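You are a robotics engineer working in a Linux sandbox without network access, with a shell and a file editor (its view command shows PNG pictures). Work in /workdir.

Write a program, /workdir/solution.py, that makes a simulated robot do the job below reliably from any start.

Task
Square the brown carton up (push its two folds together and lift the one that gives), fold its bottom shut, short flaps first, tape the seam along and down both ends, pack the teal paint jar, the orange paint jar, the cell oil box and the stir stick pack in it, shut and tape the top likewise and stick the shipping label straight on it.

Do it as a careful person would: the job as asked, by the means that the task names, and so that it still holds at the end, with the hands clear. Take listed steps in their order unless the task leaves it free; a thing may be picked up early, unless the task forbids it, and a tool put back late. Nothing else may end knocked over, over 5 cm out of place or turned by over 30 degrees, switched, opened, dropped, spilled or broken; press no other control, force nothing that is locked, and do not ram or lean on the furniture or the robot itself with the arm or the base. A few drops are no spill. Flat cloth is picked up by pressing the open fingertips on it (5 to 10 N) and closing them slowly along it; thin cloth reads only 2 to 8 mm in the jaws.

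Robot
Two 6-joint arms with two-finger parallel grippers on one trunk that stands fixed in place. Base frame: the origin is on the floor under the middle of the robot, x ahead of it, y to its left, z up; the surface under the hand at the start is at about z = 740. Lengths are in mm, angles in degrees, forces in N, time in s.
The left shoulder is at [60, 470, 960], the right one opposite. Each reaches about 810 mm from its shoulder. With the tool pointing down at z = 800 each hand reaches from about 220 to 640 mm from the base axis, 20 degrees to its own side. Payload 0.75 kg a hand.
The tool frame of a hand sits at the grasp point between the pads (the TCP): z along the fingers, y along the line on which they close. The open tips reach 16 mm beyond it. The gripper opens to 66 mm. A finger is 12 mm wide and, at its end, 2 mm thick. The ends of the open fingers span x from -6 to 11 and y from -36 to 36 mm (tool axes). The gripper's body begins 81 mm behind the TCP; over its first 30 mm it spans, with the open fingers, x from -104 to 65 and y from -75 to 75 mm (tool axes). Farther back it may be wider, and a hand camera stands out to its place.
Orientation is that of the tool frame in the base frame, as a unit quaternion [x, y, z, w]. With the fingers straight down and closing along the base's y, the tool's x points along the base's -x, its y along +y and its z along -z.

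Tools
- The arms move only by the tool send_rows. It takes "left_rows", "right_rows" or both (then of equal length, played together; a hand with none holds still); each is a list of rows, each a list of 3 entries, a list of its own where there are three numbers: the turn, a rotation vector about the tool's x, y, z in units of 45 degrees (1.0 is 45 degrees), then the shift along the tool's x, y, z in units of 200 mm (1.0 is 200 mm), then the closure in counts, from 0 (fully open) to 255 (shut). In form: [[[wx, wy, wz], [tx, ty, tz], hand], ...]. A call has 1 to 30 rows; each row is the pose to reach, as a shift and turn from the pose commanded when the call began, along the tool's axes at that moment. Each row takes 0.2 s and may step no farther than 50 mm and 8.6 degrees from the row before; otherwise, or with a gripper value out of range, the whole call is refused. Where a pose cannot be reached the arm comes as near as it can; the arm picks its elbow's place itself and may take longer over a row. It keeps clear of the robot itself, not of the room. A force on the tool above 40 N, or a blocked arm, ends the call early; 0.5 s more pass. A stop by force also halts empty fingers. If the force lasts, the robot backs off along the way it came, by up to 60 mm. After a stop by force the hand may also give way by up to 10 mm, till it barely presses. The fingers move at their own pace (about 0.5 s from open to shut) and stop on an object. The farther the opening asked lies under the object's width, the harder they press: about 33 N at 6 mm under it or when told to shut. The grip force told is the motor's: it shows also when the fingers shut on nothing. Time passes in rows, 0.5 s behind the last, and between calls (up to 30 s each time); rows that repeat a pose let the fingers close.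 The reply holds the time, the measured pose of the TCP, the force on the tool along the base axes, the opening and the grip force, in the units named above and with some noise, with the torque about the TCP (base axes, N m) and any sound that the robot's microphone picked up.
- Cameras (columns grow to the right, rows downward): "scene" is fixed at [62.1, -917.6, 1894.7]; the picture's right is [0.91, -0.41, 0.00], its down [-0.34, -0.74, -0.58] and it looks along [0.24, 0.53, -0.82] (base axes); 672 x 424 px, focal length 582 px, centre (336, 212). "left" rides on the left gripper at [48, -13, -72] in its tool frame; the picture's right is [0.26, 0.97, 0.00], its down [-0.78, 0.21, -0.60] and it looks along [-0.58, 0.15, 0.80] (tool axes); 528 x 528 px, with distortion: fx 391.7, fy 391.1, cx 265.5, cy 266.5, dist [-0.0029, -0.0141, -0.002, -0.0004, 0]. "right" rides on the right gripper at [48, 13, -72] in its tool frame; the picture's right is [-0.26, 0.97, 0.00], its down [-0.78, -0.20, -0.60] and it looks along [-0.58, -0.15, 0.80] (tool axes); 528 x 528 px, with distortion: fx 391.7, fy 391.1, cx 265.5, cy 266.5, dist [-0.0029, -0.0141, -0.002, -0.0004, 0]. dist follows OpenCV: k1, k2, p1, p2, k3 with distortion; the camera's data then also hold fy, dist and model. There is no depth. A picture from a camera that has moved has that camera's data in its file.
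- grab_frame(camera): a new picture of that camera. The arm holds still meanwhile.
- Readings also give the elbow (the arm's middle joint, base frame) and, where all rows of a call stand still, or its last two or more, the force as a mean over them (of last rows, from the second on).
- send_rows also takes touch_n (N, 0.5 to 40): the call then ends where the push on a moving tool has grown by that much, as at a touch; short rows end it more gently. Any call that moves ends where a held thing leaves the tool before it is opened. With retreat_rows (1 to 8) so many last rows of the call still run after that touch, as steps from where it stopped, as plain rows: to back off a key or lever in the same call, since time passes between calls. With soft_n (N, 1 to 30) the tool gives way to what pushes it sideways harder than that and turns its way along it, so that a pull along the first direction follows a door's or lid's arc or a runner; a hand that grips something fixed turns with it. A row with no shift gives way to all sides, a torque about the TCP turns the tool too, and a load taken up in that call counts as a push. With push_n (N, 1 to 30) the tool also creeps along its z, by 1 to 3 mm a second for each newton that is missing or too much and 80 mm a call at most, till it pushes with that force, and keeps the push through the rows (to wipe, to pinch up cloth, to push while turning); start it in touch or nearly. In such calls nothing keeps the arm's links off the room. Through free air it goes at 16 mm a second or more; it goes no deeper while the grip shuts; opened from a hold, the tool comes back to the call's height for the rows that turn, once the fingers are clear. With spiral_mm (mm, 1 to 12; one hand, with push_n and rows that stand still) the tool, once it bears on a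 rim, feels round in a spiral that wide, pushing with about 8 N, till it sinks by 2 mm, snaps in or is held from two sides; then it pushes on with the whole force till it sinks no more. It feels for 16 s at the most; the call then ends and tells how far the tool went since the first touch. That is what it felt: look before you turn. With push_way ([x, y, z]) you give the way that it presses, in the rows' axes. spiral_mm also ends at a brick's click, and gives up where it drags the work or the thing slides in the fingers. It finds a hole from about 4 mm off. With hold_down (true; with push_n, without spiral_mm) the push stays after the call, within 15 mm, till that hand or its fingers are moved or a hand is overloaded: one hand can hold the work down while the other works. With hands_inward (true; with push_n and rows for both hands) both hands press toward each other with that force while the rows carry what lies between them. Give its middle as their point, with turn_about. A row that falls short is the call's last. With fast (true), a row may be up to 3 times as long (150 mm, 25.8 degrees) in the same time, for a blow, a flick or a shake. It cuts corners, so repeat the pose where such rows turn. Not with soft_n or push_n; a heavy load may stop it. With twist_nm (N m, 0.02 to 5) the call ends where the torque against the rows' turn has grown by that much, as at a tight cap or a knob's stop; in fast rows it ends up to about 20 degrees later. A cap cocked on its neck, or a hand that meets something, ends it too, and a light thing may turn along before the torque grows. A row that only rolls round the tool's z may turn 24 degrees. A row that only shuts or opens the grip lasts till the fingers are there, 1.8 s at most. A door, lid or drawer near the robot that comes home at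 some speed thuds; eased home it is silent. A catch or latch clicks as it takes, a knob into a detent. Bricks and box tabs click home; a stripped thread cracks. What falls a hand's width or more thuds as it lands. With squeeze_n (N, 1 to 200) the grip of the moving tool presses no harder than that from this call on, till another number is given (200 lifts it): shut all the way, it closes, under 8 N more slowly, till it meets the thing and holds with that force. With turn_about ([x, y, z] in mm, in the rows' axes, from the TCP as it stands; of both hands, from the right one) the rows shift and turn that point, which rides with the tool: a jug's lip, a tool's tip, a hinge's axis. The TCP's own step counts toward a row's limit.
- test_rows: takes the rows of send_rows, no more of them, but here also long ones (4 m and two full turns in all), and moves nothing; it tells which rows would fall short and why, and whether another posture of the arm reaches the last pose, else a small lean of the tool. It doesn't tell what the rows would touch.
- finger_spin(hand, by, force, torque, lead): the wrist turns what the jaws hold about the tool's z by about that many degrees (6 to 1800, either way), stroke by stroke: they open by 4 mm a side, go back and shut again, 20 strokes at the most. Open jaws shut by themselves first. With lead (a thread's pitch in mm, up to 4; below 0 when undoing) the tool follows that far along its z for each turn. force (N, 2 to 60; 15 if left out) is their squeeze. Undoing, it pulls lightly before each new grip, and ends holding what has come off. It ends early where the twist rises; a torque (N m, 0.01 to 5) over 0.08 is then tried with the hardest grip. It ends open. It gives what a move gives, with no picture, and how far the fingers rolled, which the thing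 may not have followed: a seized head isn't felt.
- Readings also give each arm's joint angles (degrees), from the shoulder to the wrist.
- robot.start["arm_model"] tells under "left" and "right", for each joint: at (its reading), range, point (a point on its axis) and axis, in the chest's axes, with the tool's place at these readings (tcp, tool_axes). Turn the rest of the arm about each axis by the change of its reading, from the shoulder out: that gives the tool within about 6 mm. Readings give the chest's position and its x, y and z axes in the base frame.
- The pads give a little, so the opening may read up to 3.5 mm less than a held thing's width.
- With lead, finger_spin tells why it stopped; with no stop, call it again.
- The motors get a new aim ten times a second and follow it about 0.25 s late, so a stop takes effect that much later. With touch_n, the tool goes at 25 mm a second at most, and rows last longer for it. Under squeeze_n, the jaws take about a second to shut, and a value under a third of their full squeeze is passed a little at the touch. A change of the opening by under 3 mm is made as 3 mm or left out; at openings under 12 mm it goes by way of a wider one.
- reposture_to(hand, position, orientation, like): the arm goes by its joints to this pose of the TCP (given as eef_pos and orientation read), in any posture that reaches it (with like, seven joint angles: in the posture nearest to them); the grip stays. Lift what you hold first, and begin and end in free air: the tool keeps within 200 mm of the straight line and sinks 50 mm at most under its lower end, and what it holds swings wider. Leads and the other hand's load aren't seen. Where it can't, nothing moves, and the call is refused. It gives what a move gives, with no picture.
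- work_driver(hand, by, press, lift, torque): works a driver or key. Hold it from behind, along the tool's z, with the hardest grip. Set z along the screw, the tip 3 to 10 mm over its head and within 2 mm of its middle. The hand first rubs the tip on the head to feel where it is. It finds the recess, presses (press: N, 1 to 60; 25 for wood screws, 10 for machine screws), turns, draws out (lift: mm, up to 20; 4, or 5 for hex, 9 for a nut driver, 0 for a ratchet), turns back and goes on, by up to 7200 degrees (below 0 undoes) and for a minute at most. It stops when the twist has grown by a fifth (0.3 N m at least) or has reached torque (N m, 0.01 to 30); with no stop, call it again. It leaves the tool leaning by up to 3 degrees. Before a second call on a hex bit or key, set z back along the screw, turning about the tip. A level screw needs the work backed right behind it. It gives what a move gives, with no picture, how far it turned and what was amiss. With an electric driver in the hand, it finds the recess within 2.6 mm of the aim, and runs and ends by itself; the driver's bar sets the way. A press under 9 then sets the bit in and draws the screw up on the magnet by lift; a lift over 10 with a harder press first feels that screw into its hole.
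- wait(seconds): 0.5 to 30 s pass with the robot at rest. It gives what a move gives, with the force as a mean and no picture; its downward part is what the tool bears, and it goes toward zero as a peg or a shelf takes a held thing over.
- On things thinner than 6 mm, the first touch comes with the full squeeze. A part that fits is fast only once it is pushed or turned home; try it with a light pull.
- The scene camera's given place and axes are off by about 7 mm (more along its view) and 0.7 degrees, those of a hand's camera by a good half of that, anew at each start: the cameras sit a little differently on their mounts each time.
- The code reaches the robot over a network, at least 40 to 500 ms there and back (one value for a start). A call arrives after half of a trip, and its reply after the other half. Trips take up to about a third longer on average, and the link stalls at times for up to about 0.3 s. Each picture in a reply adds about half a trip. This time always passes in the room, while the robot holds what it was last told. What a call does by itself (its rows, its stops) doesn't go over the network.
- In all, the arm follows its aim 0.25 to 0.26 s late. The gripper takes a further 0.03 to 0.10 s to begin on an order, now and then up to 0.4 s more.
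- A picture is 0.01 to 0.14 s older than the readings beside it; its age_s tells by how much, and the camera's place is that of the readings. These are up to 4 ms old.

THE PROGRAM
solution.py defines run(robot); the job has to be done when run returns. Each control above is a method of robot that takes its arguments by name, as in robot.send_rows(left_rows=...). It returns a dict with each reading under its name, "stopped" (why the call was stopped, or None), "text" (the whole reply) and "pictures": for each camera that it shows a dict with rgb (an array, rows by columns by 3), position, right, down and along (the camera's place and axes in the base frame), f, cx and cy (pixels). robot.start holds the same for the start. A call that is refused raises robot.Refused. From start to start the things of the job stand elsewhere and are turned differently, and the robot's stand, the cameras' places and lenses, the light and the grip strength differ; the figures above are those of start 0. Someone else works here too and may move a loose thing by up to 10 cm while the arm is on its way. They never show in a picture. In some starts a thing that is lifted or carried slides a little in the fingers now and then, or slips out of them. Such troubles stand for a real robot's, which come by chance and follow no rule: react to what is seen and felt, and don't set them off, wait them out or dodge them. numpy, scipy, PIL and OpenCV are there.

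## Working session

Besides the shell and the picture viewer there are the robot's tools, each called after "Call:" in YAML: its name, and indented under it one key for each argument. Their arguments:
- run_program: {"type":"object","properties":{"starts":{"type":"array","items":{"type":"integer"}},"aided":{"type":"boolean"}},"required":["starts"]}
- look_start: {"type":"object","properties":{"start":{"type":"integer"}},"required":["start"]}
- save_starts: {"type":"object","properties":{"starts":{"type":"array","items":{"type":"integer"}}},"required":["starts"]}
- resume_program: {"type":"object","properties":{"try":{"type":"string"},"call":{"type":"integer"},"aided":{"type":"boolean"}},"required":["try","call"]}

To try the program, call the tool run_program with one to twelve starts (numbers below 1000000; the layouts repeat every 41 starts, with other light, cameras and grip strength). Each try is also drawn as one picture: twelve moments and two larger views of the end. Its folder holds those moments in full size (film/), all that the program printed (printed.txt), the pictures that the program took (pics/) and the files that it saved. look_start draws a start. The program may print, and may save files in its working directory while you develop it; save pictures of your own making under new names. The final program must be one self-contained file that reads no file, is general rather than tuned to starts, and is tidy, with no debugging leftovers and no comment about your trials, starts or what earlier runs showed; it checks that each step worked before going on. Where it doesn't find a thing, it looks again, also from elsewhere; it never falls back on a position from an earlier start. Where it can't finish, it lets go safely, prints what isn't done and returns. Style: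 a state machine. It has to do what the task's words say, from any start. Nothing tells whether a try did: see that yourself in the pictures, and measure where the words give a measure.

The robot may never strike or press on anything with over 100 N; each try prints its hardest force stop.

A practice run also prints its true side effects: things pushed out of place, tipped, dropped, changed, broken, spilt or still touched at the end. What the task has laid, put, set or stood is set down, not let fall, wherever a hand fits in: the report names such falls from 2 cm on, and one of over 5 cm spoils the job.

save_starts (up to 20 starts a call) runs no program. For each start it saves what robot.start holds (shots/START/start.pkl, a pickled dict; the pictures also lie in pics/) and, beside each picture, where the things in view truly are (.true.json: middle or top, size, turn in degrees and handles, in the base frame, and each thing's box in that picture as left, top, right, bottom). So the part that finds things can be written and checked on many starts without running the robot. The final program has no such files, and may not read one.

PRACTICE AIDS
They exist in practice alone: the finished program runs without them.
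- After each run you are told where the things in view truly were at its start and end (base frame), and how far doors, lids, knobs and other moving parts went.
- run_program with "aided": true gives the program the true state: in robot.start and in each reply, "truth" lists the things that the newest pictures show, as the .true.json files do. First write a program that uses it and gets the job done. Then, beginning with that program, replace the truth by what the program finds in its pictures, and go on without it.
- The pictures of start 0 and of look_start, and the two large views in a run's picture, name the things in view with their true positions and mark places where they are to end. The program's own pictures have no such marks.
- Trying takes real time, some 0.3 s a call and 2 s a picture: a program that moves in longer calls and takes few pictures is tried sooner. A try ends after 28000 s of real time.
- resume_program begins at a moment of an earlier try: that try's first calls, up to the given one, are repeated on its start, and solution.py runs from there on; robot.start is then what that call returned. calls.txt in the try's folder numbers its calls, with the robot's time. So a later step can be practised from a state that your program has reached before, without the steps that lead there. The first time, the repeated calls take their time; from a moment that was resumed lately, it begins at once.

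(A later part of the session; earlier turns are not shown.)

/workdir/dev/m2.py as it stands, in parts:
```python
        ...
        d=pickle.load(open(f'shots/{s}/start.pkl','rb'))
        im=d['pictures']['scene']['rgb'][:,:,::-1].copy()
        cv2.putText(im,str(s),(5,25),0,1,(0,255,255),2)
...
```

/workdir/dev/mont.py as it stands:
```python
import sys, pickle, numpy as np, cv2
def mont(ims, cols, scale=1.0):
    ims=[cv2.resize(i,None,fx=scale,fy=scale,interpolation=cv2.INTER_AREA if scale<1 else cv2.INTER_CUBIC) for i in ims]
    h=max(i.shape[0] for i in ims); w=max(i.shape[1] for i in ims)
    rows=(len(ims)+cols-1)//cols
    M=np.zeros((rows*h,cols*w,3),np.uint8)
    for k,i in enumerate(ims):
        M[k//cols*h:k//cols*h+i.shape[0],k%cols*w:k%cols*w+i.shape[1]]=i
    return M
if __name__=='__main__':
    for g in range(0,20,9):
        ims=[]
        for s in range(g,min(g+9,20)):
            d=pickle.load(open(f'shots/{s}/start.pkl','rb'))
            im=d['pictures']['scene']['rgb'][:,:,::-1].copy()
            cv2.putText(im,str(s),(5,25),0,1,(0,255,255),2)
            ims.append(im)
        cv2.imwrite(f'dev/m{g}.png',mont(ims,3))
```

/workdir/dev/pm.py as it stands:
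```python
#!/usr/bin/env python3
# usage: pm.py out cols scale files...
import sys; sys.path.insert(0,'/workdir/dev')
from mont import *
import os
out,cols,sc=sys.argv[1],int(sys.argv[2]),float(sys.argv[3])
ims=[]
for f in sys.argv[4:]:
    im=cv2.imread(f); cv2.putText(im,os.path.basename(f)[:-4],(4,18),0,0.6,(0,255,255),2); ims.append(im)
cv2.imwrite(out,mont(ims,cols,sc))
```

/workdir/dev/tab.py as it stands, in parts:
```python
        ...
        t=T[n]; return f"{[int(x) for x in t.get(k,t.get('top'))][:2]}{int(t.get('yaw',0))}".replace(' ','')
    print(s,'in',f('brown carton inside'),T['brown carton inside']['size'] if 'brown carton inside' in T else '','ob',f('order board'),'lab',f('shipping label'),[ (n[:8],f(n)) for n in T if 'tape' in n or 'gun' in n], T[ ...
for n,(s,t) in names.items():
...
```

View /workdir/dev/a.png

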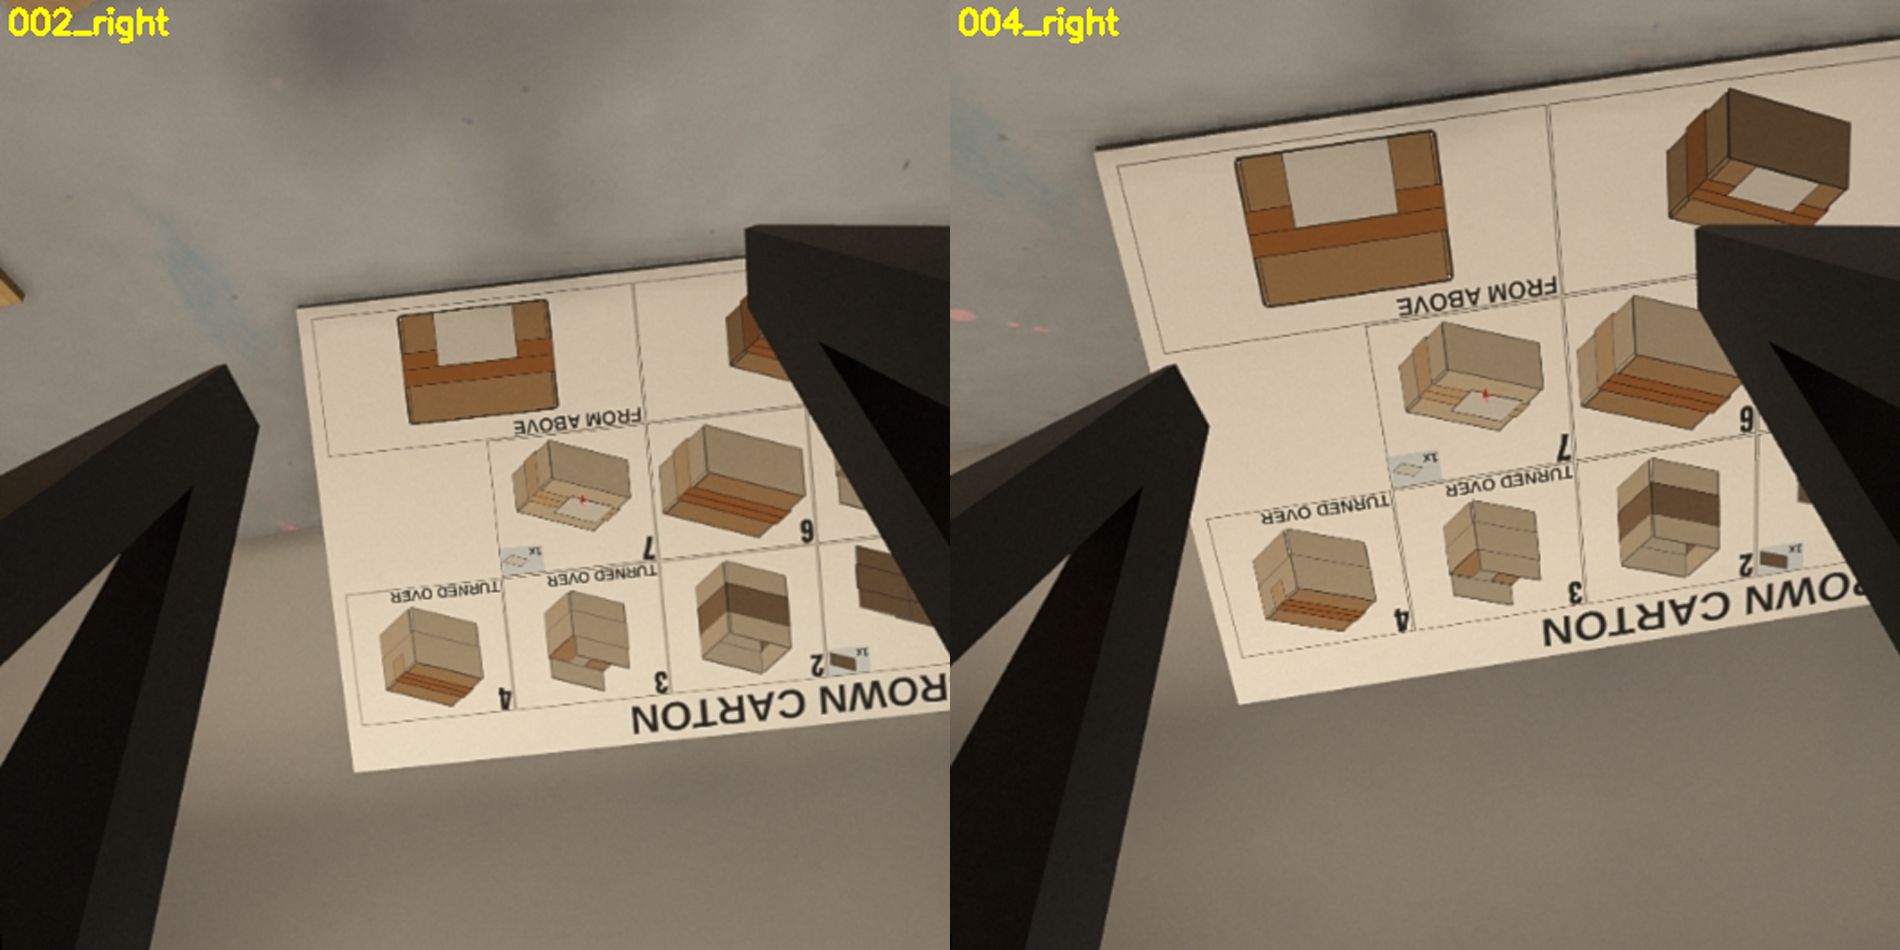

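View /workdir/dev/b.png

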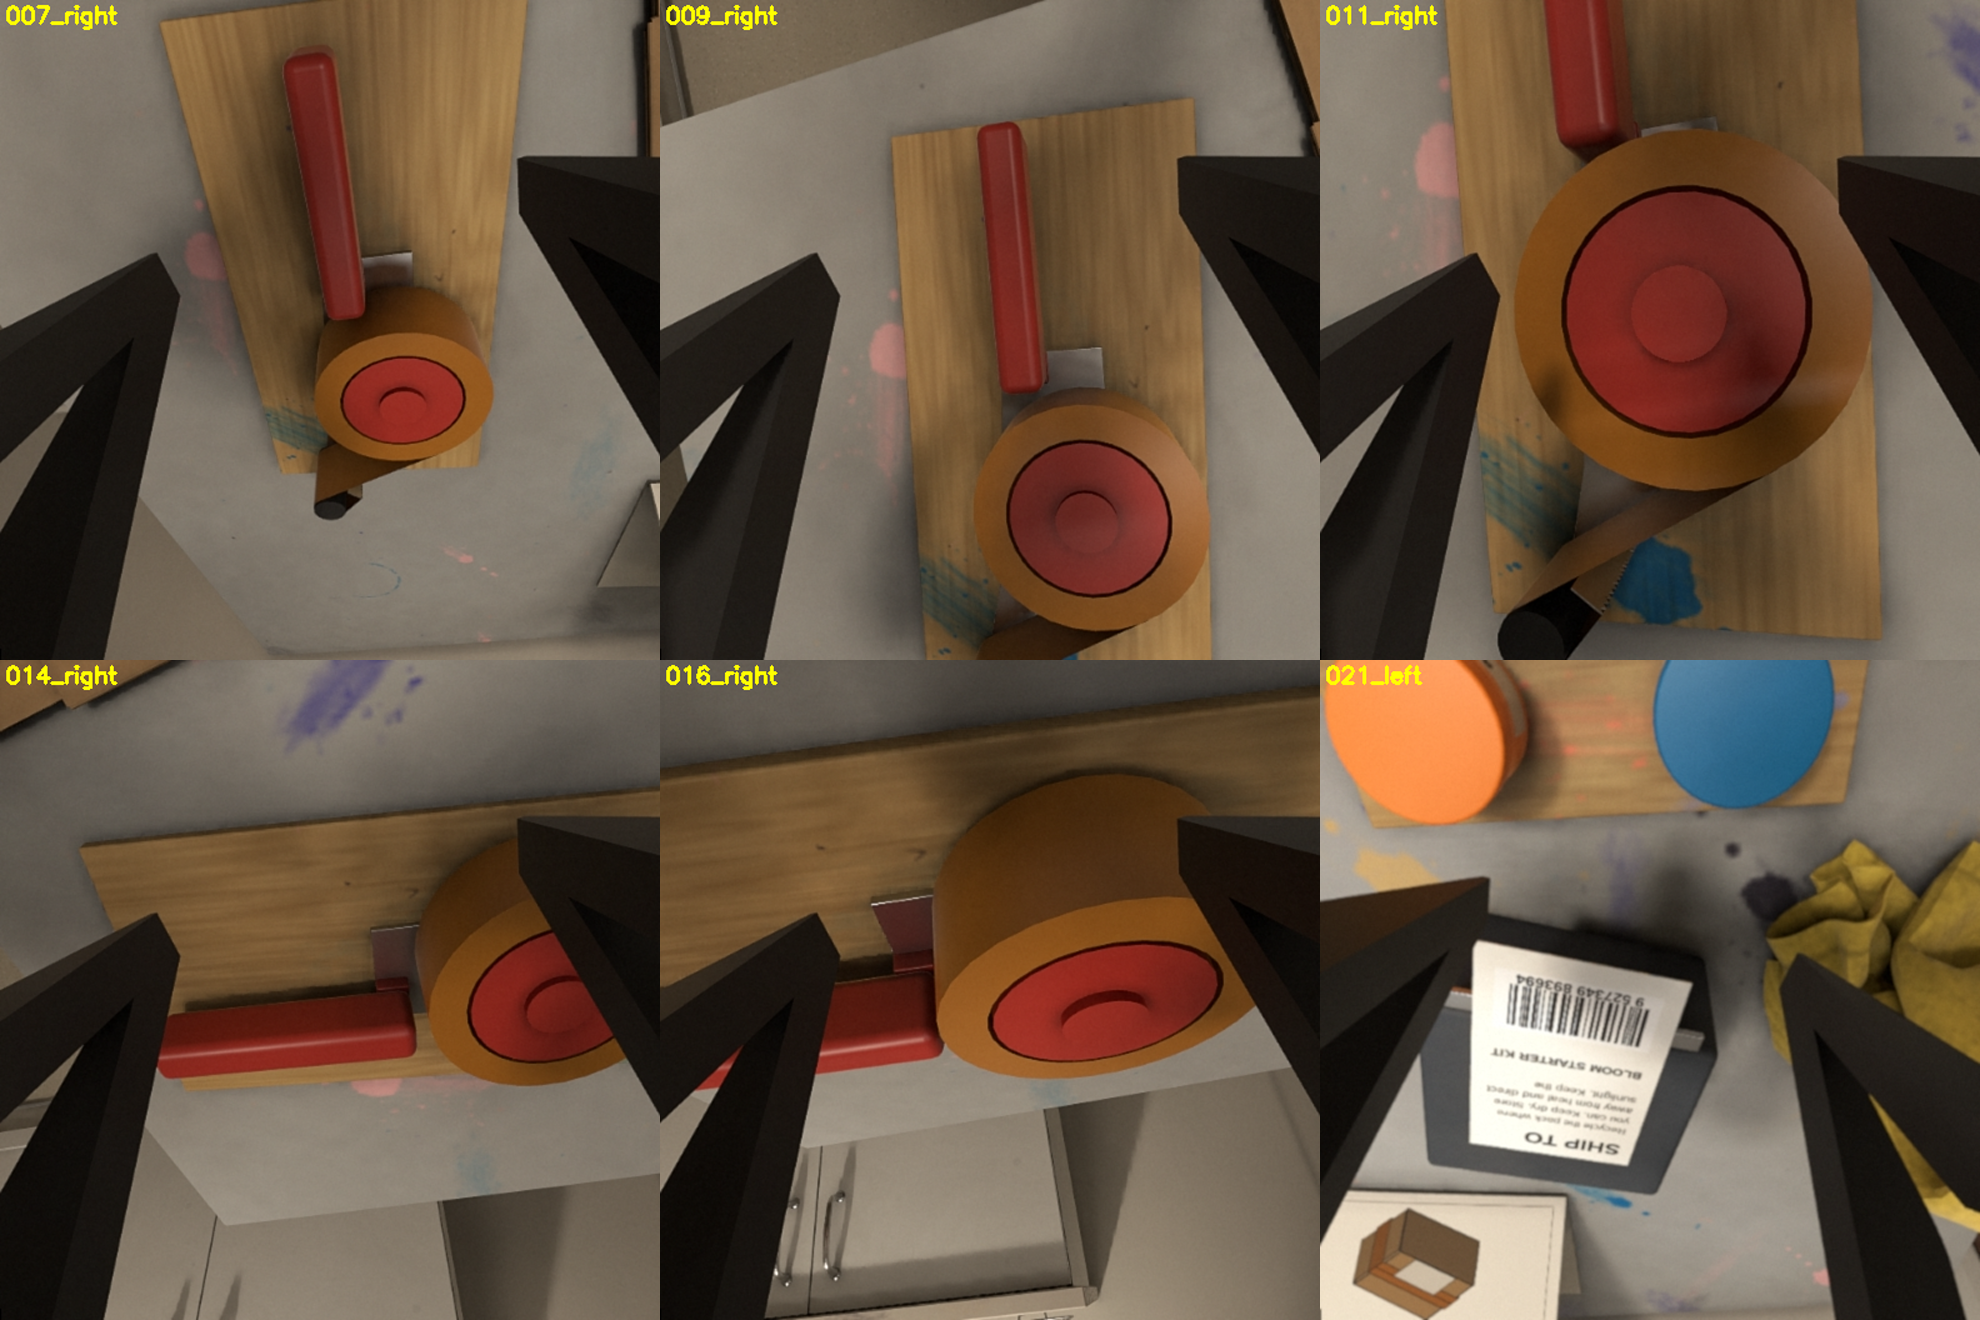

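```bash
cd /workdir
cat > dev/kin.py <<'E'
import numpy as np
from scipy.spatial.transform import Rotation as Rot
def rot(axis,deg):
    return Rot.from_rotvec(np.asarray(axis,float)/np.linalg.norm(axis)*np.radians(deg)).as_matrix()
def Rx(a):
    c,s=np.cos(np.radians(a)),np.sin(np.radians(a)); return np.array([[1,0,0],[0,c,-s],[0,s,c]])
def Ry(a):
    c,s=np.cos(np.radians(a)),np.sin(np.radians(a)); return np.array([[c,0,s],[0,1,0],[-s,0,c]])
def Rz(a):
    c,s=np.cos(np.radians(a)),np.sin(np.radians(a)); return np.array([[c,-s,0],[s,c,0],[0,0,1]])
DOWN=np.diag([-1.,1,-1])
UP=np.array([0,0,1.])
def V(*a): return np.array(a,float)
def unit(v): return np.asarray(v,float)/np.linalg.norm(v)
def aim(az,dip,roll=0):
    "tool pointing toward azimuth az, dip degrees below level; roll 0: camera below / block above"
    return Rz(az)@Ry(dip-90)@DOWN@Rz(roll)
def frame(z,x=None,y=None):
    z=unit(z)
    if x is not None:
        x=unit(x-z*(z@x)); return np.c_[x,np.cross(z,x),z]
    y=unit(y-z*(z@y)); return np.c_[np.cross(y,z),y,z]
SH={'left':V(60,470,960),'right':V(60,-470,960)}
SG={'left':-1,'right':1}
L1,L2,L3,OFF=305.94,300.,199.9,11.31
LO=V(-175,-104,2,-175,-105,-175); HI=V(175,70,178,175,126,175)
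T0=Ry(-90)@DOWN
def chain(h,q):
    s=SG[h]
    A=Rz(s*q[0]); B=A@Ry(q[1]); e=SH[h]+B@V(60,0,300)
    C=B@Ry(q[2]-90); w=e+C@V(L2,0,0)
    D=C@Rx(s*q[3]); E=D@Ry(q[4]); F=E@Rx(s*q[5])
    return e,w,w+F@V(L3,0,0),F@T0,(A,B,C,D,E,F)
def fk(h,q):
    c=chain(h,q); return c[2],c[3]
def ik(h,p,R):
    s=SG[h]; w=p-L3*R[:,2]-SH[h]
    r=np.hypot(w[0],w[1]); d=np.linalg.norm(w)
    c=(d*d-L1*L1-L2*L2)/(2*L1*L2)
    if abs(c)>1: return []
    bend=np.degrees(np.arccos(c))
    el=np.degrees(np.arctan2(w[2],r)+np.arctan2(L2*np.sin(np.radians(bend)),L1+L2*c))
    q1=s*np.degrees(np.arctan2(w[1],w[0])); q2=90-OFF-el; q3=bend+OFF
    M=(Rz(s*q1)@Ry(q2+q3-90)).T@R@T0.T
    out=[]
    for sg in (1,-1):
        q5=sg*np.degrees(np.arccos(np.clip(M[0,0],-1,1)))
        q4=np.degrees(np.arctan2(sg*M[1,0],-sg*M[2,0])); q6=np.degrees(np.arctan2(sg*M[0,1],sg*M[0,2]))
        q=V(q1,q2,q3,s*q4,q5,s*q6)
        if (q>=LO).all() and (q<=HI).all(): out.append(q)
    return out
def q6(j): return np.delete(np.array(j,float),2)
if __name__=='__main__':
    import pickle
    for s in (0,5,27):
        d=pickle.load(open(f'/workdir/shots/{s}/start.pkl','rb'))
        for h in SH:
            q=q6(d[h+'_joint angles']); p,R=fk(h,q); Rm=Rot.from_quat(d[h+'_orientation']).as_matrix()
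            print(h,(p-d[h+'_eef_pos']).round(1),Rot.from_matrix(R@Rm.T).as_rotvec(degrees=True).round(2),[x.round(1) for x in ik(h,np.array(d[h+'_eef_pos']),Rm)],q)
    print(fk('right',V(24.6,-2.6,107.5,-12.5,52.8,30.2)),Rot.from_quat([0,0.976,0.002,0.216]).as_matrix())
E
python3 dev/kin.py
cat > dev/lib.py <<'E'
import numpy as np, pickle, glob, os, json
from kin import *
np.set_printoptions(precision=1,suppress=True,linewidth=200)
H=('left','right')
def rv(R): return Rot.from_matrix(R).as_rotvec(degrees=True)
def mat(v): return Rot.from_rotvec(v,degrees=True).as_matrix()
def key(r): return (r.get('t'),tuple(r['left_eef_pos']),tuple(r['right_eef_pos']))
class Bot:
    def __init__(s,robot):
        s.robot=robot; r=s.r=robot.start; s.n=0; s.mem={}; s.T={}; s.log={}; s.verbose=True
        s.cmd={h:s.pose(h) for h in H}; s.g={h:0 for h in H}
        if r['t']>0:
            for f in sorted(glob.glob('/workdir/runs/*/states.pkl'),reverse=True):
                try: L=pickle.load(open(f,'rb'))
                except Exception: continue
                if key(r) in L:
                    s.cmd,s.g,s.mem,s.n,s.T=pickle.loads(L[key(r)]); print('resumed from',f,s.n); break
            else: print('NO STATE FOUND')
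        s.truth(r)
    def truth(s,r):
        for t in r.get('truth') or []:
            t['n']=s.n; s.T[t['name'].replace('brown carton ','')]=t
    def save(s):
        s.log[key(s.r)]=pickle.dumps((s.cmd,s.g,s.mem,s.n,s.T)); pickle.dump(s.log,open('states.pkl','wb'))
    def pose(s,h): return np.array(s.r[h+'_eef_pos'],float),Rot.from_quat(s.r[h+'_orientation']).as_matrix()
    def q(s,h): return q6(s.r[h+'_joint angles'])
    def F(s,h): return np.array(s.r[h+'_ft_force'])
    def look(s,*cams):
        out=[]
        for c in cams:
            r=s.robot.grab_frame(camera=c); s.n+=1; s.truth(r); out.append(r['pictures'][c])
            with open('looks.jsonl','a') as f: f.write(json.dumps(dict(n=s.n,cam=c,r={k:v for k,v in s.r.items() if k.startswith(H) or k=='t'},truth=r.get('truth')))+'\n')
            import cv2; cv2.imwrite(f'L{s.n:03d}_{c}.png',out[-1]['rgb'][:,:,::-1])
            json.dump({k:(np.asarray(v).tolist()) for k,v in out[-1].items() if k!='rgb'},open(f'L{s.n:03d}_{c}.json','w'))
        return out[0] if len(out)==1 else out
    def angles(s):
        o=[]
        for n,t in s.T.items():
            if 'now' in t and t['n']==s.n: o.append(''.join(w[0] for w in n.split()).replace('f','',0)+':%d'%t['now'])
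        return ' '.join(sorted(o))
    def report(s,hands):
        if not s.verbose: return
        r=s.r
        for h in hands:
            p,R=s.pose(h)
            print(f"#{s.n} {h[0]} p{p} e{p-s.cmd[h][0]} a{rv(R@s.cmd[h][1].T)} F{s.F(h)} gap{r[h+'_finger_gap']} q{s.q(h).round().astype(int)}", r['stopped'] or '')
        extra={k:v for k,v in r.items() if not k.startswith(H+('chest',)) and k not in('stopped','text','t','truth','pictures')}
        if extra: print('    ',extra)
    def wait(s,t=0.5):
        s.r=s.robot.wait(seconds=t); s.n+=1; s.truth(s.r); s.save()
    def go(s,left=None,right=None,mm=30,deg=7,hold=0,**kw):
        "left/right: list of waypoints (p,R[,grip]); equal counts; None entries keep"
        W={h:w for h,w in (('left',left),('right',right)) if w is not None}
        W={h:([w] if isinstance(w,tuple) else w) for h,w in W.items()}
        cur={h:(*s.cmd[h],s.g[h]) for h in W}; seq={h:[] for h in W}
        for i in range(max(len(w) for w in W.values())):
            nxt={}
            for h in W:
                w=W[h][min(i,len(W[h])-1)]
                nxt[h]=(cur[h][0] if w[0] is None else np.array(w[0],float),cur[h][1] if w[1] is None else w[1],w[2] if len(w)>2 else cur[h][2])
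            n=max(1,int(np.ceil(max(max(np.linalg.norm(nxt[h][0]-cur[h][0])/mm,np.linalg.norm(rv(cur[h][1].T@nxt[h][1]))/deg) for h in W)-1e-6)))
            for h in W:
                v=rv(cur[h][1].T@nxt[h][1])
                for k in range(1,n+1): seq[h].append((cur[h][0]+(nxt[h][0]-cur[h][0])*k/n,cur[h][1]@mat(v*k/n),nxt[h][2]))
            cur=nxt
        for h in W: seq[h]+= [seq[h][-1]]*hold
        N=len(seq[h])
        for a in range(0,N,30):
            args={}
            for h in W:
                p0,R0=s.cmd[h]
                args[h+'_rows']=[[(rv(R0.T@R)/45).tolist(),(R0.T@(p-p0)/200).tolist(),int(g)] for p,R,g in seq[h][a:a+30]]
            s.r=s.robot.send_rows(**args,**kw); s.n+=1; s.truth(s.r)
            for h in W:
                p,R,g=seq[h][a:a+30][-1]; s.g[h]=g
                s.cmd[h]=(p,R)
                if s.r['stopped'] or 'push_n' in kw or 'soft_n' in kw:
                    pm,Rm=s.pose(h); s.cmd[h]=(pm,Rm if np.linalg.norm(rv(Rm.T@R))>3 else R)
            s.save(); s.report(W)
            if s.r['stopped']: return False
        return True
    def move(s,h,p=None,R=None,g=None,**kw):
        return s.go(**{h:(p,R,s.g[h] if g is None else g)},**kw)
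    def by(s,h,d,R=None,**kw): return s.move(h,s.cmd[h][0]+V(*d),R,**kw)
    def grip(s,h,g,**kw): return s.go(**{h:(None,None,g)},hold=2,**kw)
    def jpath(s,h,p,R,pick=None):
        q0=min(ik(h,*s.cmd[h]),key=lambda q:np.abs(q-s.q(h)).sum())
        sol=ik(h,np.array(p,float),R)
        if pick is not None: sol=[q for q in sol if np.sign(q[4])==pick]
        q1=min(sol,key=lambda q:np.abs(q-q0).sum())
        n=int(np.abs(q1-q0).max()/4)+1
        return [fk(h,q0+(q1-q0)*k/n) for k in range(1,n+1)]
    def jmove(s,h,p,R,pick=None,**kw): return s.go(**{h:s.jpath(h,p,R,pick)},**kw)
E
cat > solution.py <<'E'
import sys; sys.path.insert(0,'/workdir/dev')
from lib import *
def run(robot):
    b=Bot(robot)
    b.jmove('left',V(400,150,1050),aim(-60,20))
    b.move('right',V(400,-100,950),aim(0,90)); b.look('left','scene')
    b.move('right',V(400,-100,950),aim(45,90),255); b.look('left','scene')
    b.move('right',V(400,-100,950),aim(90,90),0); b.look('left','scene')
    b.move('right',V(400,-100,950),aim(135,90),255); b.look('left','scene')
    b.move('right',V(400,-100,950),aim(-45,90),0); b.look('left','scene')
    b.move('right',V(400,-100,950),aim(-90,90),0); b.look('left','scene')
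E
cat > dev/last.sh <<'E'
#!/bin/bash
ls -d /workdir/runs/*_start* | sort -V | tail -${1:-1}
E
chmod +x dev/last.sh
```

```text
left [ 0.3  0.  -0.9] [0.07 0.16 0.05] [array([55.6, 32.9, 58.1,  0.1, 90. , 55.2])] [55.5 33.1 58.   0.2 90.1 55.2]
right [ 0.8 -0.1 -0.2] [-0.04 -0.05  0.07] [array([ 23.5,  -3. , 103.8,   0.2,  80.2,  23.4])] [ 2.350e+01 -2.900e+00  1.037e+02  1.000e-01  8.010e+01  2.330e+01]
left [ 0.4 -0.4 -0.2] [-0.03  0.01  0.04] [array([ 62.2,  28.3,  47.3,  -0. , 105.4,  61.9])] [ 62.2  28.4  47.2   0.  105.4  61.9]
right [ 0.1  0.  -0.6] [-0.03  0.08 -0.05] [array([34.5,  3.9, 99.9,  0.1, 77.1, 34.3])] [34.5  4.  99.9  0.1 77.1 34.3]
left [-0.   0.2 -0.3] [-0.02  0.16 -0.03] [array([-1.470e+01,  3.700e+00,  1.027e+02, -1.000e-01,  7.530e+01,
       -1.470e+01])] [-1.470e+01  3.800e+00  1.026e+02 -1.000e-01  7.540e+01 -1.470e+01]
right [ 0.4  0.  -0.3] [0.02 0.1  0.09] [array([ 2.080e+01, -1.570e+01,  1.232e+02, -1.000e-01,  7.310e+01,
        2.070e+01])] [ 20.7 -15.6 123.1   0.   73.1  20.5]
(array([ 449.92070907, -329.38348148, 1003.97108262]), array([[-9.06968913e-01, -9.16601110e-04,  4.21196570e-01],
       [ 4.88673367e-04,  9.99994669e-01,  3.22843981e-03],
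       [-4.21197284e-01,  3.13392209e-03, -9.06963630e-01]])) [[-9.06616655e-01 -8.64660601e-04  4.21954373e-01]
 [ 8.64660601e-04  9.99991994e-01  3.90698494e-03]
 [-4.21954373e-01  3.90698494e-03 -9.06608649e-01]]
```

Call:
run_program:
  starts: [7]

```text
start 7: the program ran to its end; ended at 27 s after 19 calls; force stops 0; side effects: none; picture: runs/006_start7/film.png
truly, at the start (base frame, mm): brown carton middle [393.0, -88.0, 742.0], turned -87.0 degrees; teal paint jar middle [440.0, 258.0, 769.0], turned -91.0 degrees; brown carton inside top [349.0, -90.0, 818.0], turned -87.0 degrees; orange paint jar middle [438.0, 158.0, 769.0], turned -91.0 degrees; cell oil box middle [341.0, 275.0, 766.0], turned -91.0 degrees; stir stick pack middle [339.0, 172.0, 761.0], turned -91.0 degrees; shipping label middle [576.0, 122.0, 815.0], turned -91.0 degrees; order board middle [384.0, 209.0, 744.0], turned -91.0 degrees; brown carton left bottom flap middle [307.0, -62.0, 748.0], turned to 0.0 degrees (shut 90.0, open 0.0); brown carton front bottom flap middle [305.0, -92.0, 742.0], turned to 0.0 degrees (shut 90.0, open 0.0); brown carton left wall middle [392.0, -58.0, 748.0], turned to 2.0 degrees (shut 90.0, open 0.0); brown carton back bottom flap middle [312.0, -242.0, 751.0], turned to 0.0 degrees (shut 90.0, open 0.0); brown carton back wall middle [401.0, -238.0, 751.0], turned to 178.0 degrees (shut 90.0, open 0.0); brown carton left top flap middle [477.0, -53.0, 748.0], turned to 0.0 degrees (shut 90.0, open 0.0); brown carton front top flap middle [482.0, -83.0, 742.0], turned to 0.0 degrees (shut 90.0, open 0.0); brown carton right bottom flap middle [318.0, -272.0, 744.0], turned to -0.0 degrees (shut 90.0, open 0.0)
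truly, at the end (base frame, mm): teal paint jar middle [440.0, 258.0, 769.0], turned -91.0 degrees; brown carton inside top [349.0, -90.0, 818.0], turned -87.0 degrees; orange paint jar middle [438.0, 158.0, 769.0], turned -91.0 degrees; cell oil box middle [341.0, 275.0, 766.0], turned -91.0 degrees; stir stick pack middle [339.0, 172.0, 761.0], turned -91.0 degrees; shipping label middle [576.0, 122.0, 815.0], turned -91.0 degrees; brown carton left wall middle [392.0, -58.0, 748.0], turned to 2.0 degrees (shut 90.0, open 0.0); brown carton left top flap middle [477.0, -53.0, 748.0], turned to 0.0 degrees (shut 90.0, open 0.0); brown carton left bottom flap middle [307.0, -62.0, 748.0], turned to 0.0 degrees (shut 90.0, open 0.0); brown carton front top flap middle [482.0, -83.0, 742.0], turned to 0.0 degrees (shut 90.0, open 0.0); brown carton front bottom flap middle [305.0, -92.0, 742.0], turned to 0.0 degrees (shut 90.0, open 0.0); brown carton back wall middle [401.0, -238.0, 751.0], turned to 178.0 degrees (shut 90.0, open 0.0); brown carton back top flap middle [490.0, -233.0, 751.0], turned to 0.0 degrees (shut 90.0, open 0.0); brown carton back bottom flap middle [312.0, -242.0, 751.0], turned to 0.0 degrees (shut 90.0, open 0.0); brown carton right wall middle [403.0, -268.0, 744.0], turned to 2.0 degrees (shut 90.0, open 0.0); brown carton right top flap middle [487.0, -263.0, 744.0], turned to -0.0 degrees (shut 90.0, open 0.0)
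truly, parts that move: brown carton left bottom flap turns from 90 (shut) to 0 (open) degrees: 0 at the start, 0 to 0 on the way, 0 at the end; brown carton front bottom flap turns from 90 (shut) to 0 (open) degrees: 0 at the start, 0 to 0 on the way, 0 at the end; brown carton left wall turns from 90 (shut) to 0 (open) degrees: 2 at the start, 2 to 2 on the way, 2 at the end; brown carton back bottom flap turns from 90 (shut) to 0 (open) degrees: 0 at the start, 0 to 0 on the way, 0 at the end; brown carton back wall turns from 90 (shut) to 0 (open) degrees: 178 at the start, 178 to 178 on the way, 178 at the end; brown carton left top flap turns from 90 (shut) to 0 (open) degrees: 0 at the start, 0 to 0 on the way, 0 at the end; brown carton front top flap turns from 90 (shut) to 0 (open) degrees: 0 at the start, 0 to 0 on the way, 0 at the end; brown carton right bottom flap turns from 90 (shut) to 0 (open) degrees: -0 at the start, -0 to -0 on the way, -0 at the end
#1 l p[ 402.3  146.9 1046.8] e[ 2.3 -3.1 -3.2] a[0.3 0.4 0. ] F[ 7.1 -5.1 -1.1] gap66.0 q[ 33  -5 124 -76 -26  65] 
#2 r p[ 395.1 -103.   952.8] e[-4.9 -3.   2.8] a[-0.3  0.5 -0.3] F[-8.3 -8.4 -1.5] gap66.0 q[48 30 67  0 83 48] 
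#5 r p[398.3 -99.3 951.5] e[-1.7  0.7  1.5] a[ 0.1  0.1 -0.3] F[-8.4 -9.4 -3.1] gap0.0 q[48 31 66  0 83  3] 
#8 r p[398.8 -99.1 951.6] e[-1.2  0.9  1.6] a[ 0.1  0.2 -0.2] F[-3.6 -3.8 -0.7] gap65.8 q[ 48  31  66   0  83 -42] 
#11 r p[398.8 -99.6 951.6] e[-1.2  0.4  1.6] a[ 0.   0.1 -0.5] F[-2.8 -3.4  0.2] gap0.0 q[ 48  31  66   0  83 -87] 
#14 r p[399.6 -99.3 951.9] e[-0.4  0.7  1.9] a[0.1 0.1 0.4] F[-2.3 -2.   0.4] gap66.0 q[47 31 66  0 83 92] 
#17 r p[400.  -99.8 951.9] e[0.  0.2 1.9] a[0.2 0.  0.3] F[-1.3 -1.1 -0.3] gap66.0 q[ 47  31  66   0  83 137]
```

```bash
cd /workdir; P=$(dev/last.sh); dev/pm.py dev/a.png 3 0.9 $P/L*left.png; python3 - <<E
import cv2,glob,sys
sys.path.insert(0,'dev')
from mont import *
cv2.imwrite('dev/b.png',mont([cv2.imread(f)[0:230,130:400] for f in sorted(glob.glob('$P/L*scene.png'))],3,1.8))
E
```

```text
(no output)
```

View /workdir/dev/a.png

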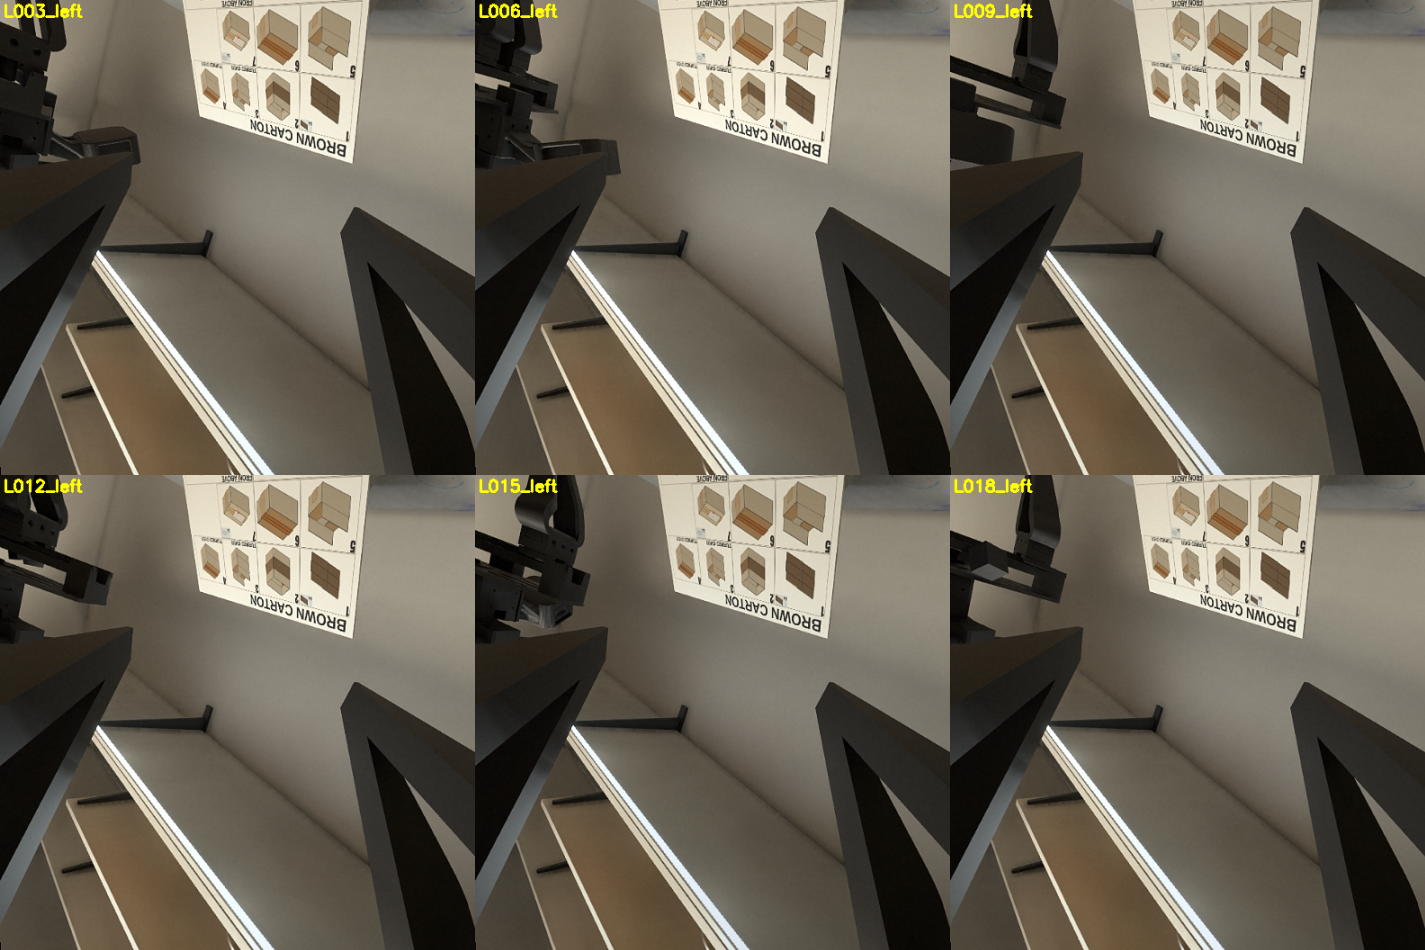

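View /workdir/dev/b.png

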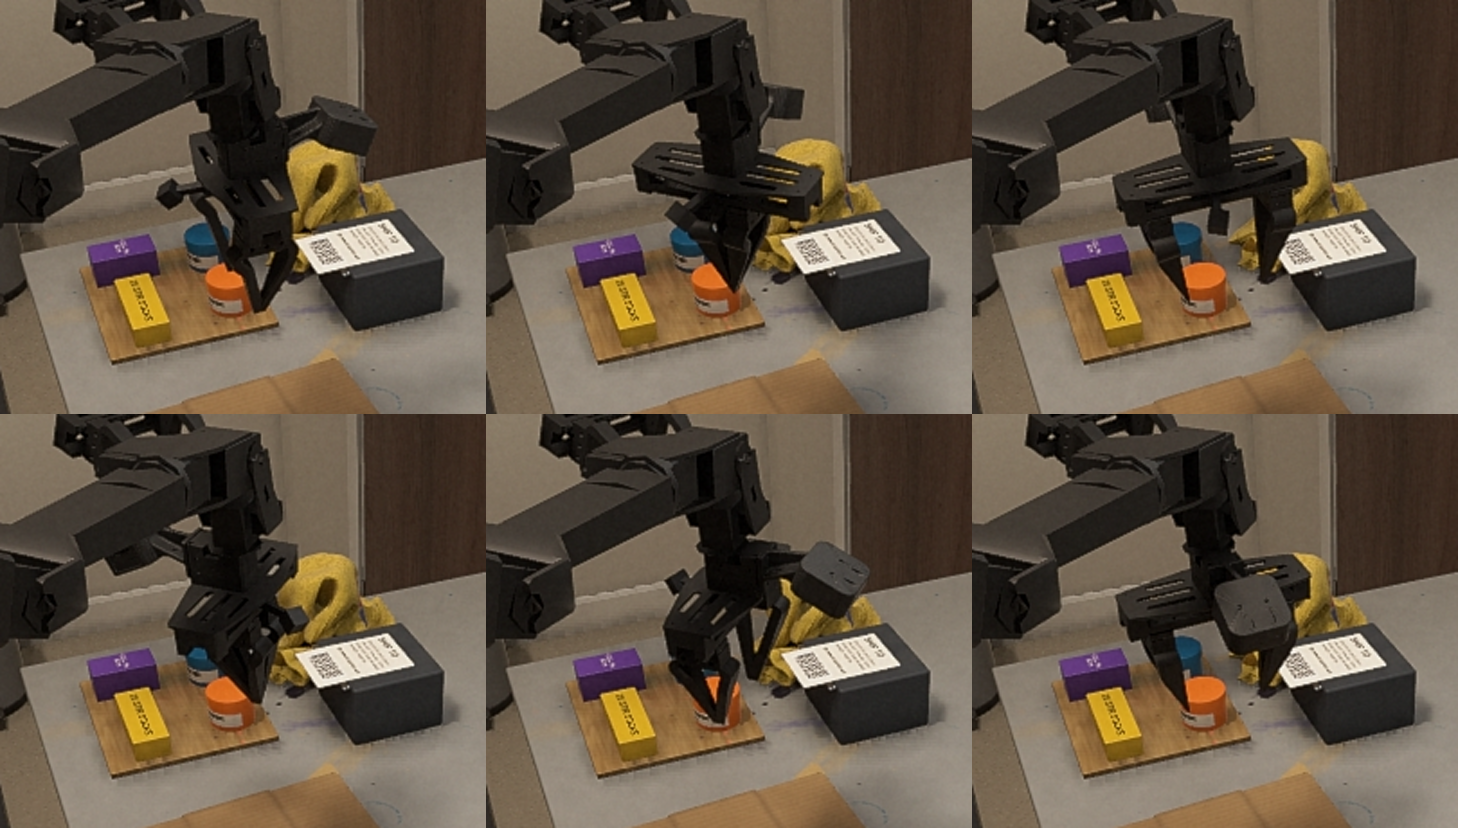

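```bash
cd /workdir; cat >> dev/lib.py <<'E'
def cframe(b):
    t=b.T['inside']; y=t['yaw']; u=Rz(y)@V(1,0,0); w=Rz(y)@V(0,1,0)
    c=V(*t['top'])+44.5*w; c[2]=740
    return c,u,w,y
def tip(p,R,x=0,z=16): return np.array(p,float)-R@V(x,0,z)
E
cat > solution.py <<'E'
import sys; sys.path.insert(0,'/workdir/dev')
from lib import *
def run(robot):
    b=Bot(robot)
    c,u,w,y=cframe(b)
    RL=aim(y+10,55); RR=aim(y+180,65)
    pl=c-120*u; pr=c+270*u
    b.go(left=(tip(pl+UP*120,RL,11),RL,255),right=(tip(pr+UP*120,RR,11),RR,128))
    b.go(left=(tip(pl+UP*25,RL,11),RL),right=(tip(pr+UP*25,RR,11),RR))
    b.look('scene','left','right')
    b.by('left',(0,0,-40),touch_n=4,mm=5)
    b.by('right',(0,0,-40),touch_n=4,mm=5)
    b.by('left',(0,0,1)); b.by('right',(0,0,1))
    b.look('scene','left','right'); print(b.angles())
    for i in range(5):
        b.by('right',-7*u); print(b.angles(),b.F('left'),b.T['inside'])
    b.look('scene','left','right'); print(b.angles())
E
```

```text
(no output)
```

Call:
run_program:
  starts: [7]
  aided: true

```text
start 7: the program ran to its end; ended at 17 s after 20 calls; force stops 0; side effects: none; picture: runs/007_start7/film.png
truly, at the start (base frame, mm): brown carton middle [393.0, -88.0, 742.0], turned -87.0 degrees; teal paint jar middle [440.0, 258.0, 769.0], turned -91.0 degrees; brown carton inside top [349.0, -90.0, 818.0], turned -87.0 degrees; orange paint jar middle [438.0, 158.0, 769.0], turned -91.0 degrees; cell oil box middle [341.0, 275.0, 766.0], turned -91.0 degrees; stir stick pack middle [339.0, 172.0, 761.0], turned -91.0 degrees; shipping label middle [576.0, 122.0, 815.0], turned -91.0 degrees; order board middle [384.0, 209.0, 744.0], turned -91.0 degrees; brown carton left bottom flap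 middle [307.0, -62.0, 748.0], turned to 0.0 degrees (shut 90.0, open 0.0); brown carton front bottom flap middle [305.0, -92.0, 742.0], turned to 0.0 degrees (shut 90.0, open 0.0); brown carton left wall middle [392.0, -58.0, 748.0], turned to 2.0 degrees (shut 90.0, open 0.0); brown carton back bottom flap middle [312.0, -242.0, 751.0], turned to 0.0 degrees (shut 90.0, open 0.0); brown carton back wall middle [401.0, -238.0, 751.0], turned to 178.0 degrees (shut 90.0, open 0.0); brown carton left top flap middle [477.0, -53.0, 748.0], turned to 0.0 degrees (shut 90.0, open 0.0); brown carton front top flap middle [482.0, -83.0, 742.0], turned to 0.0 degrees (shut 90.0, open 0.0); brown carton right bottom flap middle [318.0, -272.0, 744.0], turned to -0.0 degrees (shut 90.0, open 0.0)
truly, at the end (base frame, mm): brown carton middle [393.0, -88.0, 742.0], turned -87.0 degrees; teal paint jar middle [440.0, 258.0, 769.0], turned -91.0 degrees; brown carton inside top [349.0, -90.0, 818.0], turned -87.0 degrees; orange paint jar middle [438.0, 158.0, 769.0], turned -91.0 degrees; cell oil box middle [341.0, 275.0, 766.0], turned -91.0 degrees; stir stick pack middle [339.0, 172.0, 761.0], turned -91.0 degrees; shipping label middle [576.0, 122.0, 815.0], turned -91.0 degrees; brown carton right wall middle [403.0, -268.0, 744.0], turned to 2.0 degrees (shut 90.0, open 0.0); brown carton back wall middle [401.0, -238.0, 751.0], turned to 178.0 degrees (shut 90.0, open 0.0); brown carton left wall middle [392.0, -58.0, 748.0], turned to 2.0 degrees (shut 90.0, open 0.0); brown carton right bottom flap middle [318.0, -272.0, 744.0], turned to -0.0 degrees (shut 90.0, open 0.0); brown carton right top flap middle [487.0, -263.0, 744.0], turned to -0.0 degrees (shut 90.0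, open 0.0); brown carton back bottom flap middle [312.0, -242.0, 751.0], turned to 0.0 degrees (shut 90.0, open 0.0); brown carton back top flap middle [490.0, -233.0, 751.0], turned to 0.0 degrees (shut 90.0, open 0.0); brown carton left top flap middle [477.0, -53.0, 748.0], turned to 0.0 degrees (shut 90.0, open 0.0); brown carton left bottom flap middle [307.0, -62.0, 748.0], turned to 0.0 degrees (shut 90.0, open 0.0)
truly, parts that move: brown carton left bottom flap turns from 90 (shut) to 0 (open) degrees: 0 at the start, 0 to 0 on the way, 0 at the end; brown carton front bottom flap turns from 90 (shut) to 0 (open) degrees: 0 at the start, 0 to 0 on the way, 0 at the end; brown carton left wall turns from 90 (shut) to 0 (open) degrees: 2 at the start, 2 to 2 on the way, 2 at the end; brown carton back bottom flap turns from 90 (shut) to 0 (open) degrees: 0 at the start, 0 to 0 on the way, 0 at the end; brown carton back wall turns from 90 (shut) to 0 (open) degrees: 178 at the start, 178 to 178 on the way, 178 at the end; brown carton left top flap turns from 90 (shut) to 0 (open) degrees: 0 at the start, 0 to 0 on the way, 0 at the end; brown carton front top flap turns from 90 (shut) to 0 (open) degrees: 0 at the start, 0 to 0 on the way, 0 at the end; brown carton right bottom flap turns from 90 (shut) to 0 (open) degrees: -0 at the start, -0 to -0 on the way, -0 at the end
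s far along as the tool got
     {'stopped in row 8 (left hand)': "the force on the tool changed by as much as was asked; the commanded pose now lies on the row's line, as far along as the tool got"}
#7 r p[ 408.8 -349.5  776.7] e[0. 0. 0.] a[0.9 0.4 0.4] F[ 3.5  1.4 -5.2] gap33.0 q[   5   26  119   41   42 -121] stopped in row 4 (right hand): the force on the tool changed by as much as was asked; the commanded pose now lies on the row's line, as far along as the tool got
     {'stopped in row 4 (right hand)': "the force on the tool changed by as much as was asked; the commanded pose now lies on the row's line, as far along as the tool got"}
#8 l p[384.1  34.  755.3] e[ 0.  0. -1.] a[ 0.7  0.8 -0.2] F[ 0.2 -0.2  1.2] gap0.0 q[ 47  42  96  56  20 -80] 
#9 r p[ 407.9 -349.7  777.3] e[-0.9 -0.2 -0.4] a[0.8 0.6 0.4] F[-0.6  0.5 -7. ] gap33.0 q[   5   26  119   41   42 -120] 
bbf:0 btf:0 bw:178 lbf:0 ltf:0 lw:2 rbf:0 rtf:0 rw:2
#13 r p[ 406.5 -344.6  777.9] e[-1.9 -2.1  0.2] a[0.7 0.9 0.3] F[ 1.5  0.1 -5.2] gap33.0 q[   6   26  119   40   42 -119] 
bbf:0 btf:0 bw:178 lbf:0 ltf:0 lw:2 rbf:0 rtf:0 rw:2 [ 0.1 -0.2  0.2] {'name': 'brown carton inside', 'top': [349.0, -90.0, 818.0], 'size': [198.0, 138.0], 'yaw': -87.0, 'n': 13}
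#14 r p[ 405.3 -337.9  777.8] e[-2.8 -2.4  0.1] a[0.8 0.9 0.6] F[-1.7 -0.6 -4.2] gap33.0 q[   7   26  119   41   42 -119] 
bbf:0 btf:0 bw:178 lbf:0 ltf:0 lw:2 rbf:0 rtf:0 rw:2 [-0.6 -0.4 -0.4] {'name': 'brown carton inside', 'top': [349.0, -90.0, 818.0], 'size': [198.0, 138.0], 'yaw': -87.0, 'n': 14}
#15 r p[ 404.2 -329.8  778.1] e[-3.5 -1.3  0.4] a[0.7 1.  0.5] F[-1.6 -1.2 -4. ] gap33.0 q[   9   26  119   41   41 -118] 
bbf:0 btf:0 bw:178 lbf:0 ltf:0 lw:2 rbf:0 rtf:0 rw:2 [-0.5 -0.7  0.3] {'name': 'brown carton inside', 'top': [349.0, -90.0, 818.0], 'size': [198.0, 138.0], 'yaw': -87.0, 'n': 15}
#16 r p[ 405.7 -323.6  778.5] e[-1.6 -2.1  0.8] a[0.8 0.6 0.6] F[-2.5 -0.3 -2.7] gap33.0 q[  10   26  119   42   41 -117] 
bbf:0 btf:0 bw:178 lbf:0 ltf:0 lw:2 rbf:0 rtf:0 rw:2 [-0.7 -0.8  0.8] {'name': 'brown carton inside', 'top': [349.0, -90.0, 818.0], 'size': [198.0, 138.0], 'yaw': -87.0, 'n': 16}
#17 r p[ 405.  -316.9  779.3] e[-2.  -2.4  1.6] a[0.8 0.5 0.5] F[-2.3 -0.6 -0.8] gap33.0 q[  11   26  119   42   40 -116] 
bbf:0 btf:0 bw:178 lbf:0 ltf:0 lw:2 rbf:0 rtf:0 rw:2 [-0.9 -1.4  0.6] {'name': 'brown carton inside', 'top': [349.0, -90.0, 818.0], 'size': [198.0, 138.0], 'yaw': -87.0, 'n': 17}
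bbf:0 btf:0 bw:178 lbf:0 ltf:0 lw:2 rbf:0 rtf:0 rw:2
```

```bash
cd /workdir; python3 - <<'E'
import re
s=open('dev/lib.py').read()
s=s.replace("class Bot:","def P(*a):\n    with open('log.txt','a') as f: print(*a,file=f)\nclass Bot:")
s=s.replace("print(f\"#{s.n}","P(f\"#{s.n}").replace("r['stopped'] or '')","(r['stopped'] or '')[:70])")
s=s.replace("if not k.startswith(H+('chest',))","if not k.startswith(H+('chest','stopped'))").replace("if extra: print(","if extra: P(")
open('dev/lib.py','w').write(s)
E
cat > solution.py <<'E'
import sys; sys.path.insert(0,'/workdir/dev')
from lib import *
def run(robot):
    b=Bot(robot)
    b.move('right',V(409,-365,777))
    b.verbose=False
    for h,n in (('right',16),('left',9)):
      if h=='left': b.by(h,(0,0,8))
      for d in [-3]*n+[3]*n:
        b.by(h,(0,0,d)); p,R=b.pose(h); P(b.n,h,b.cmd[h][0],p-b.cmd[h][0],p[2],b.F(h),rv(R@b.cmd[h][1].T),b.r['stopped'])
E
cat > dev/log.sh <<'E'
#!/bin/bash
cat $(/workdir/dev/last.sh)/log.txt
E
chmod +x dev/log.sh
```

```text
(no output)
```

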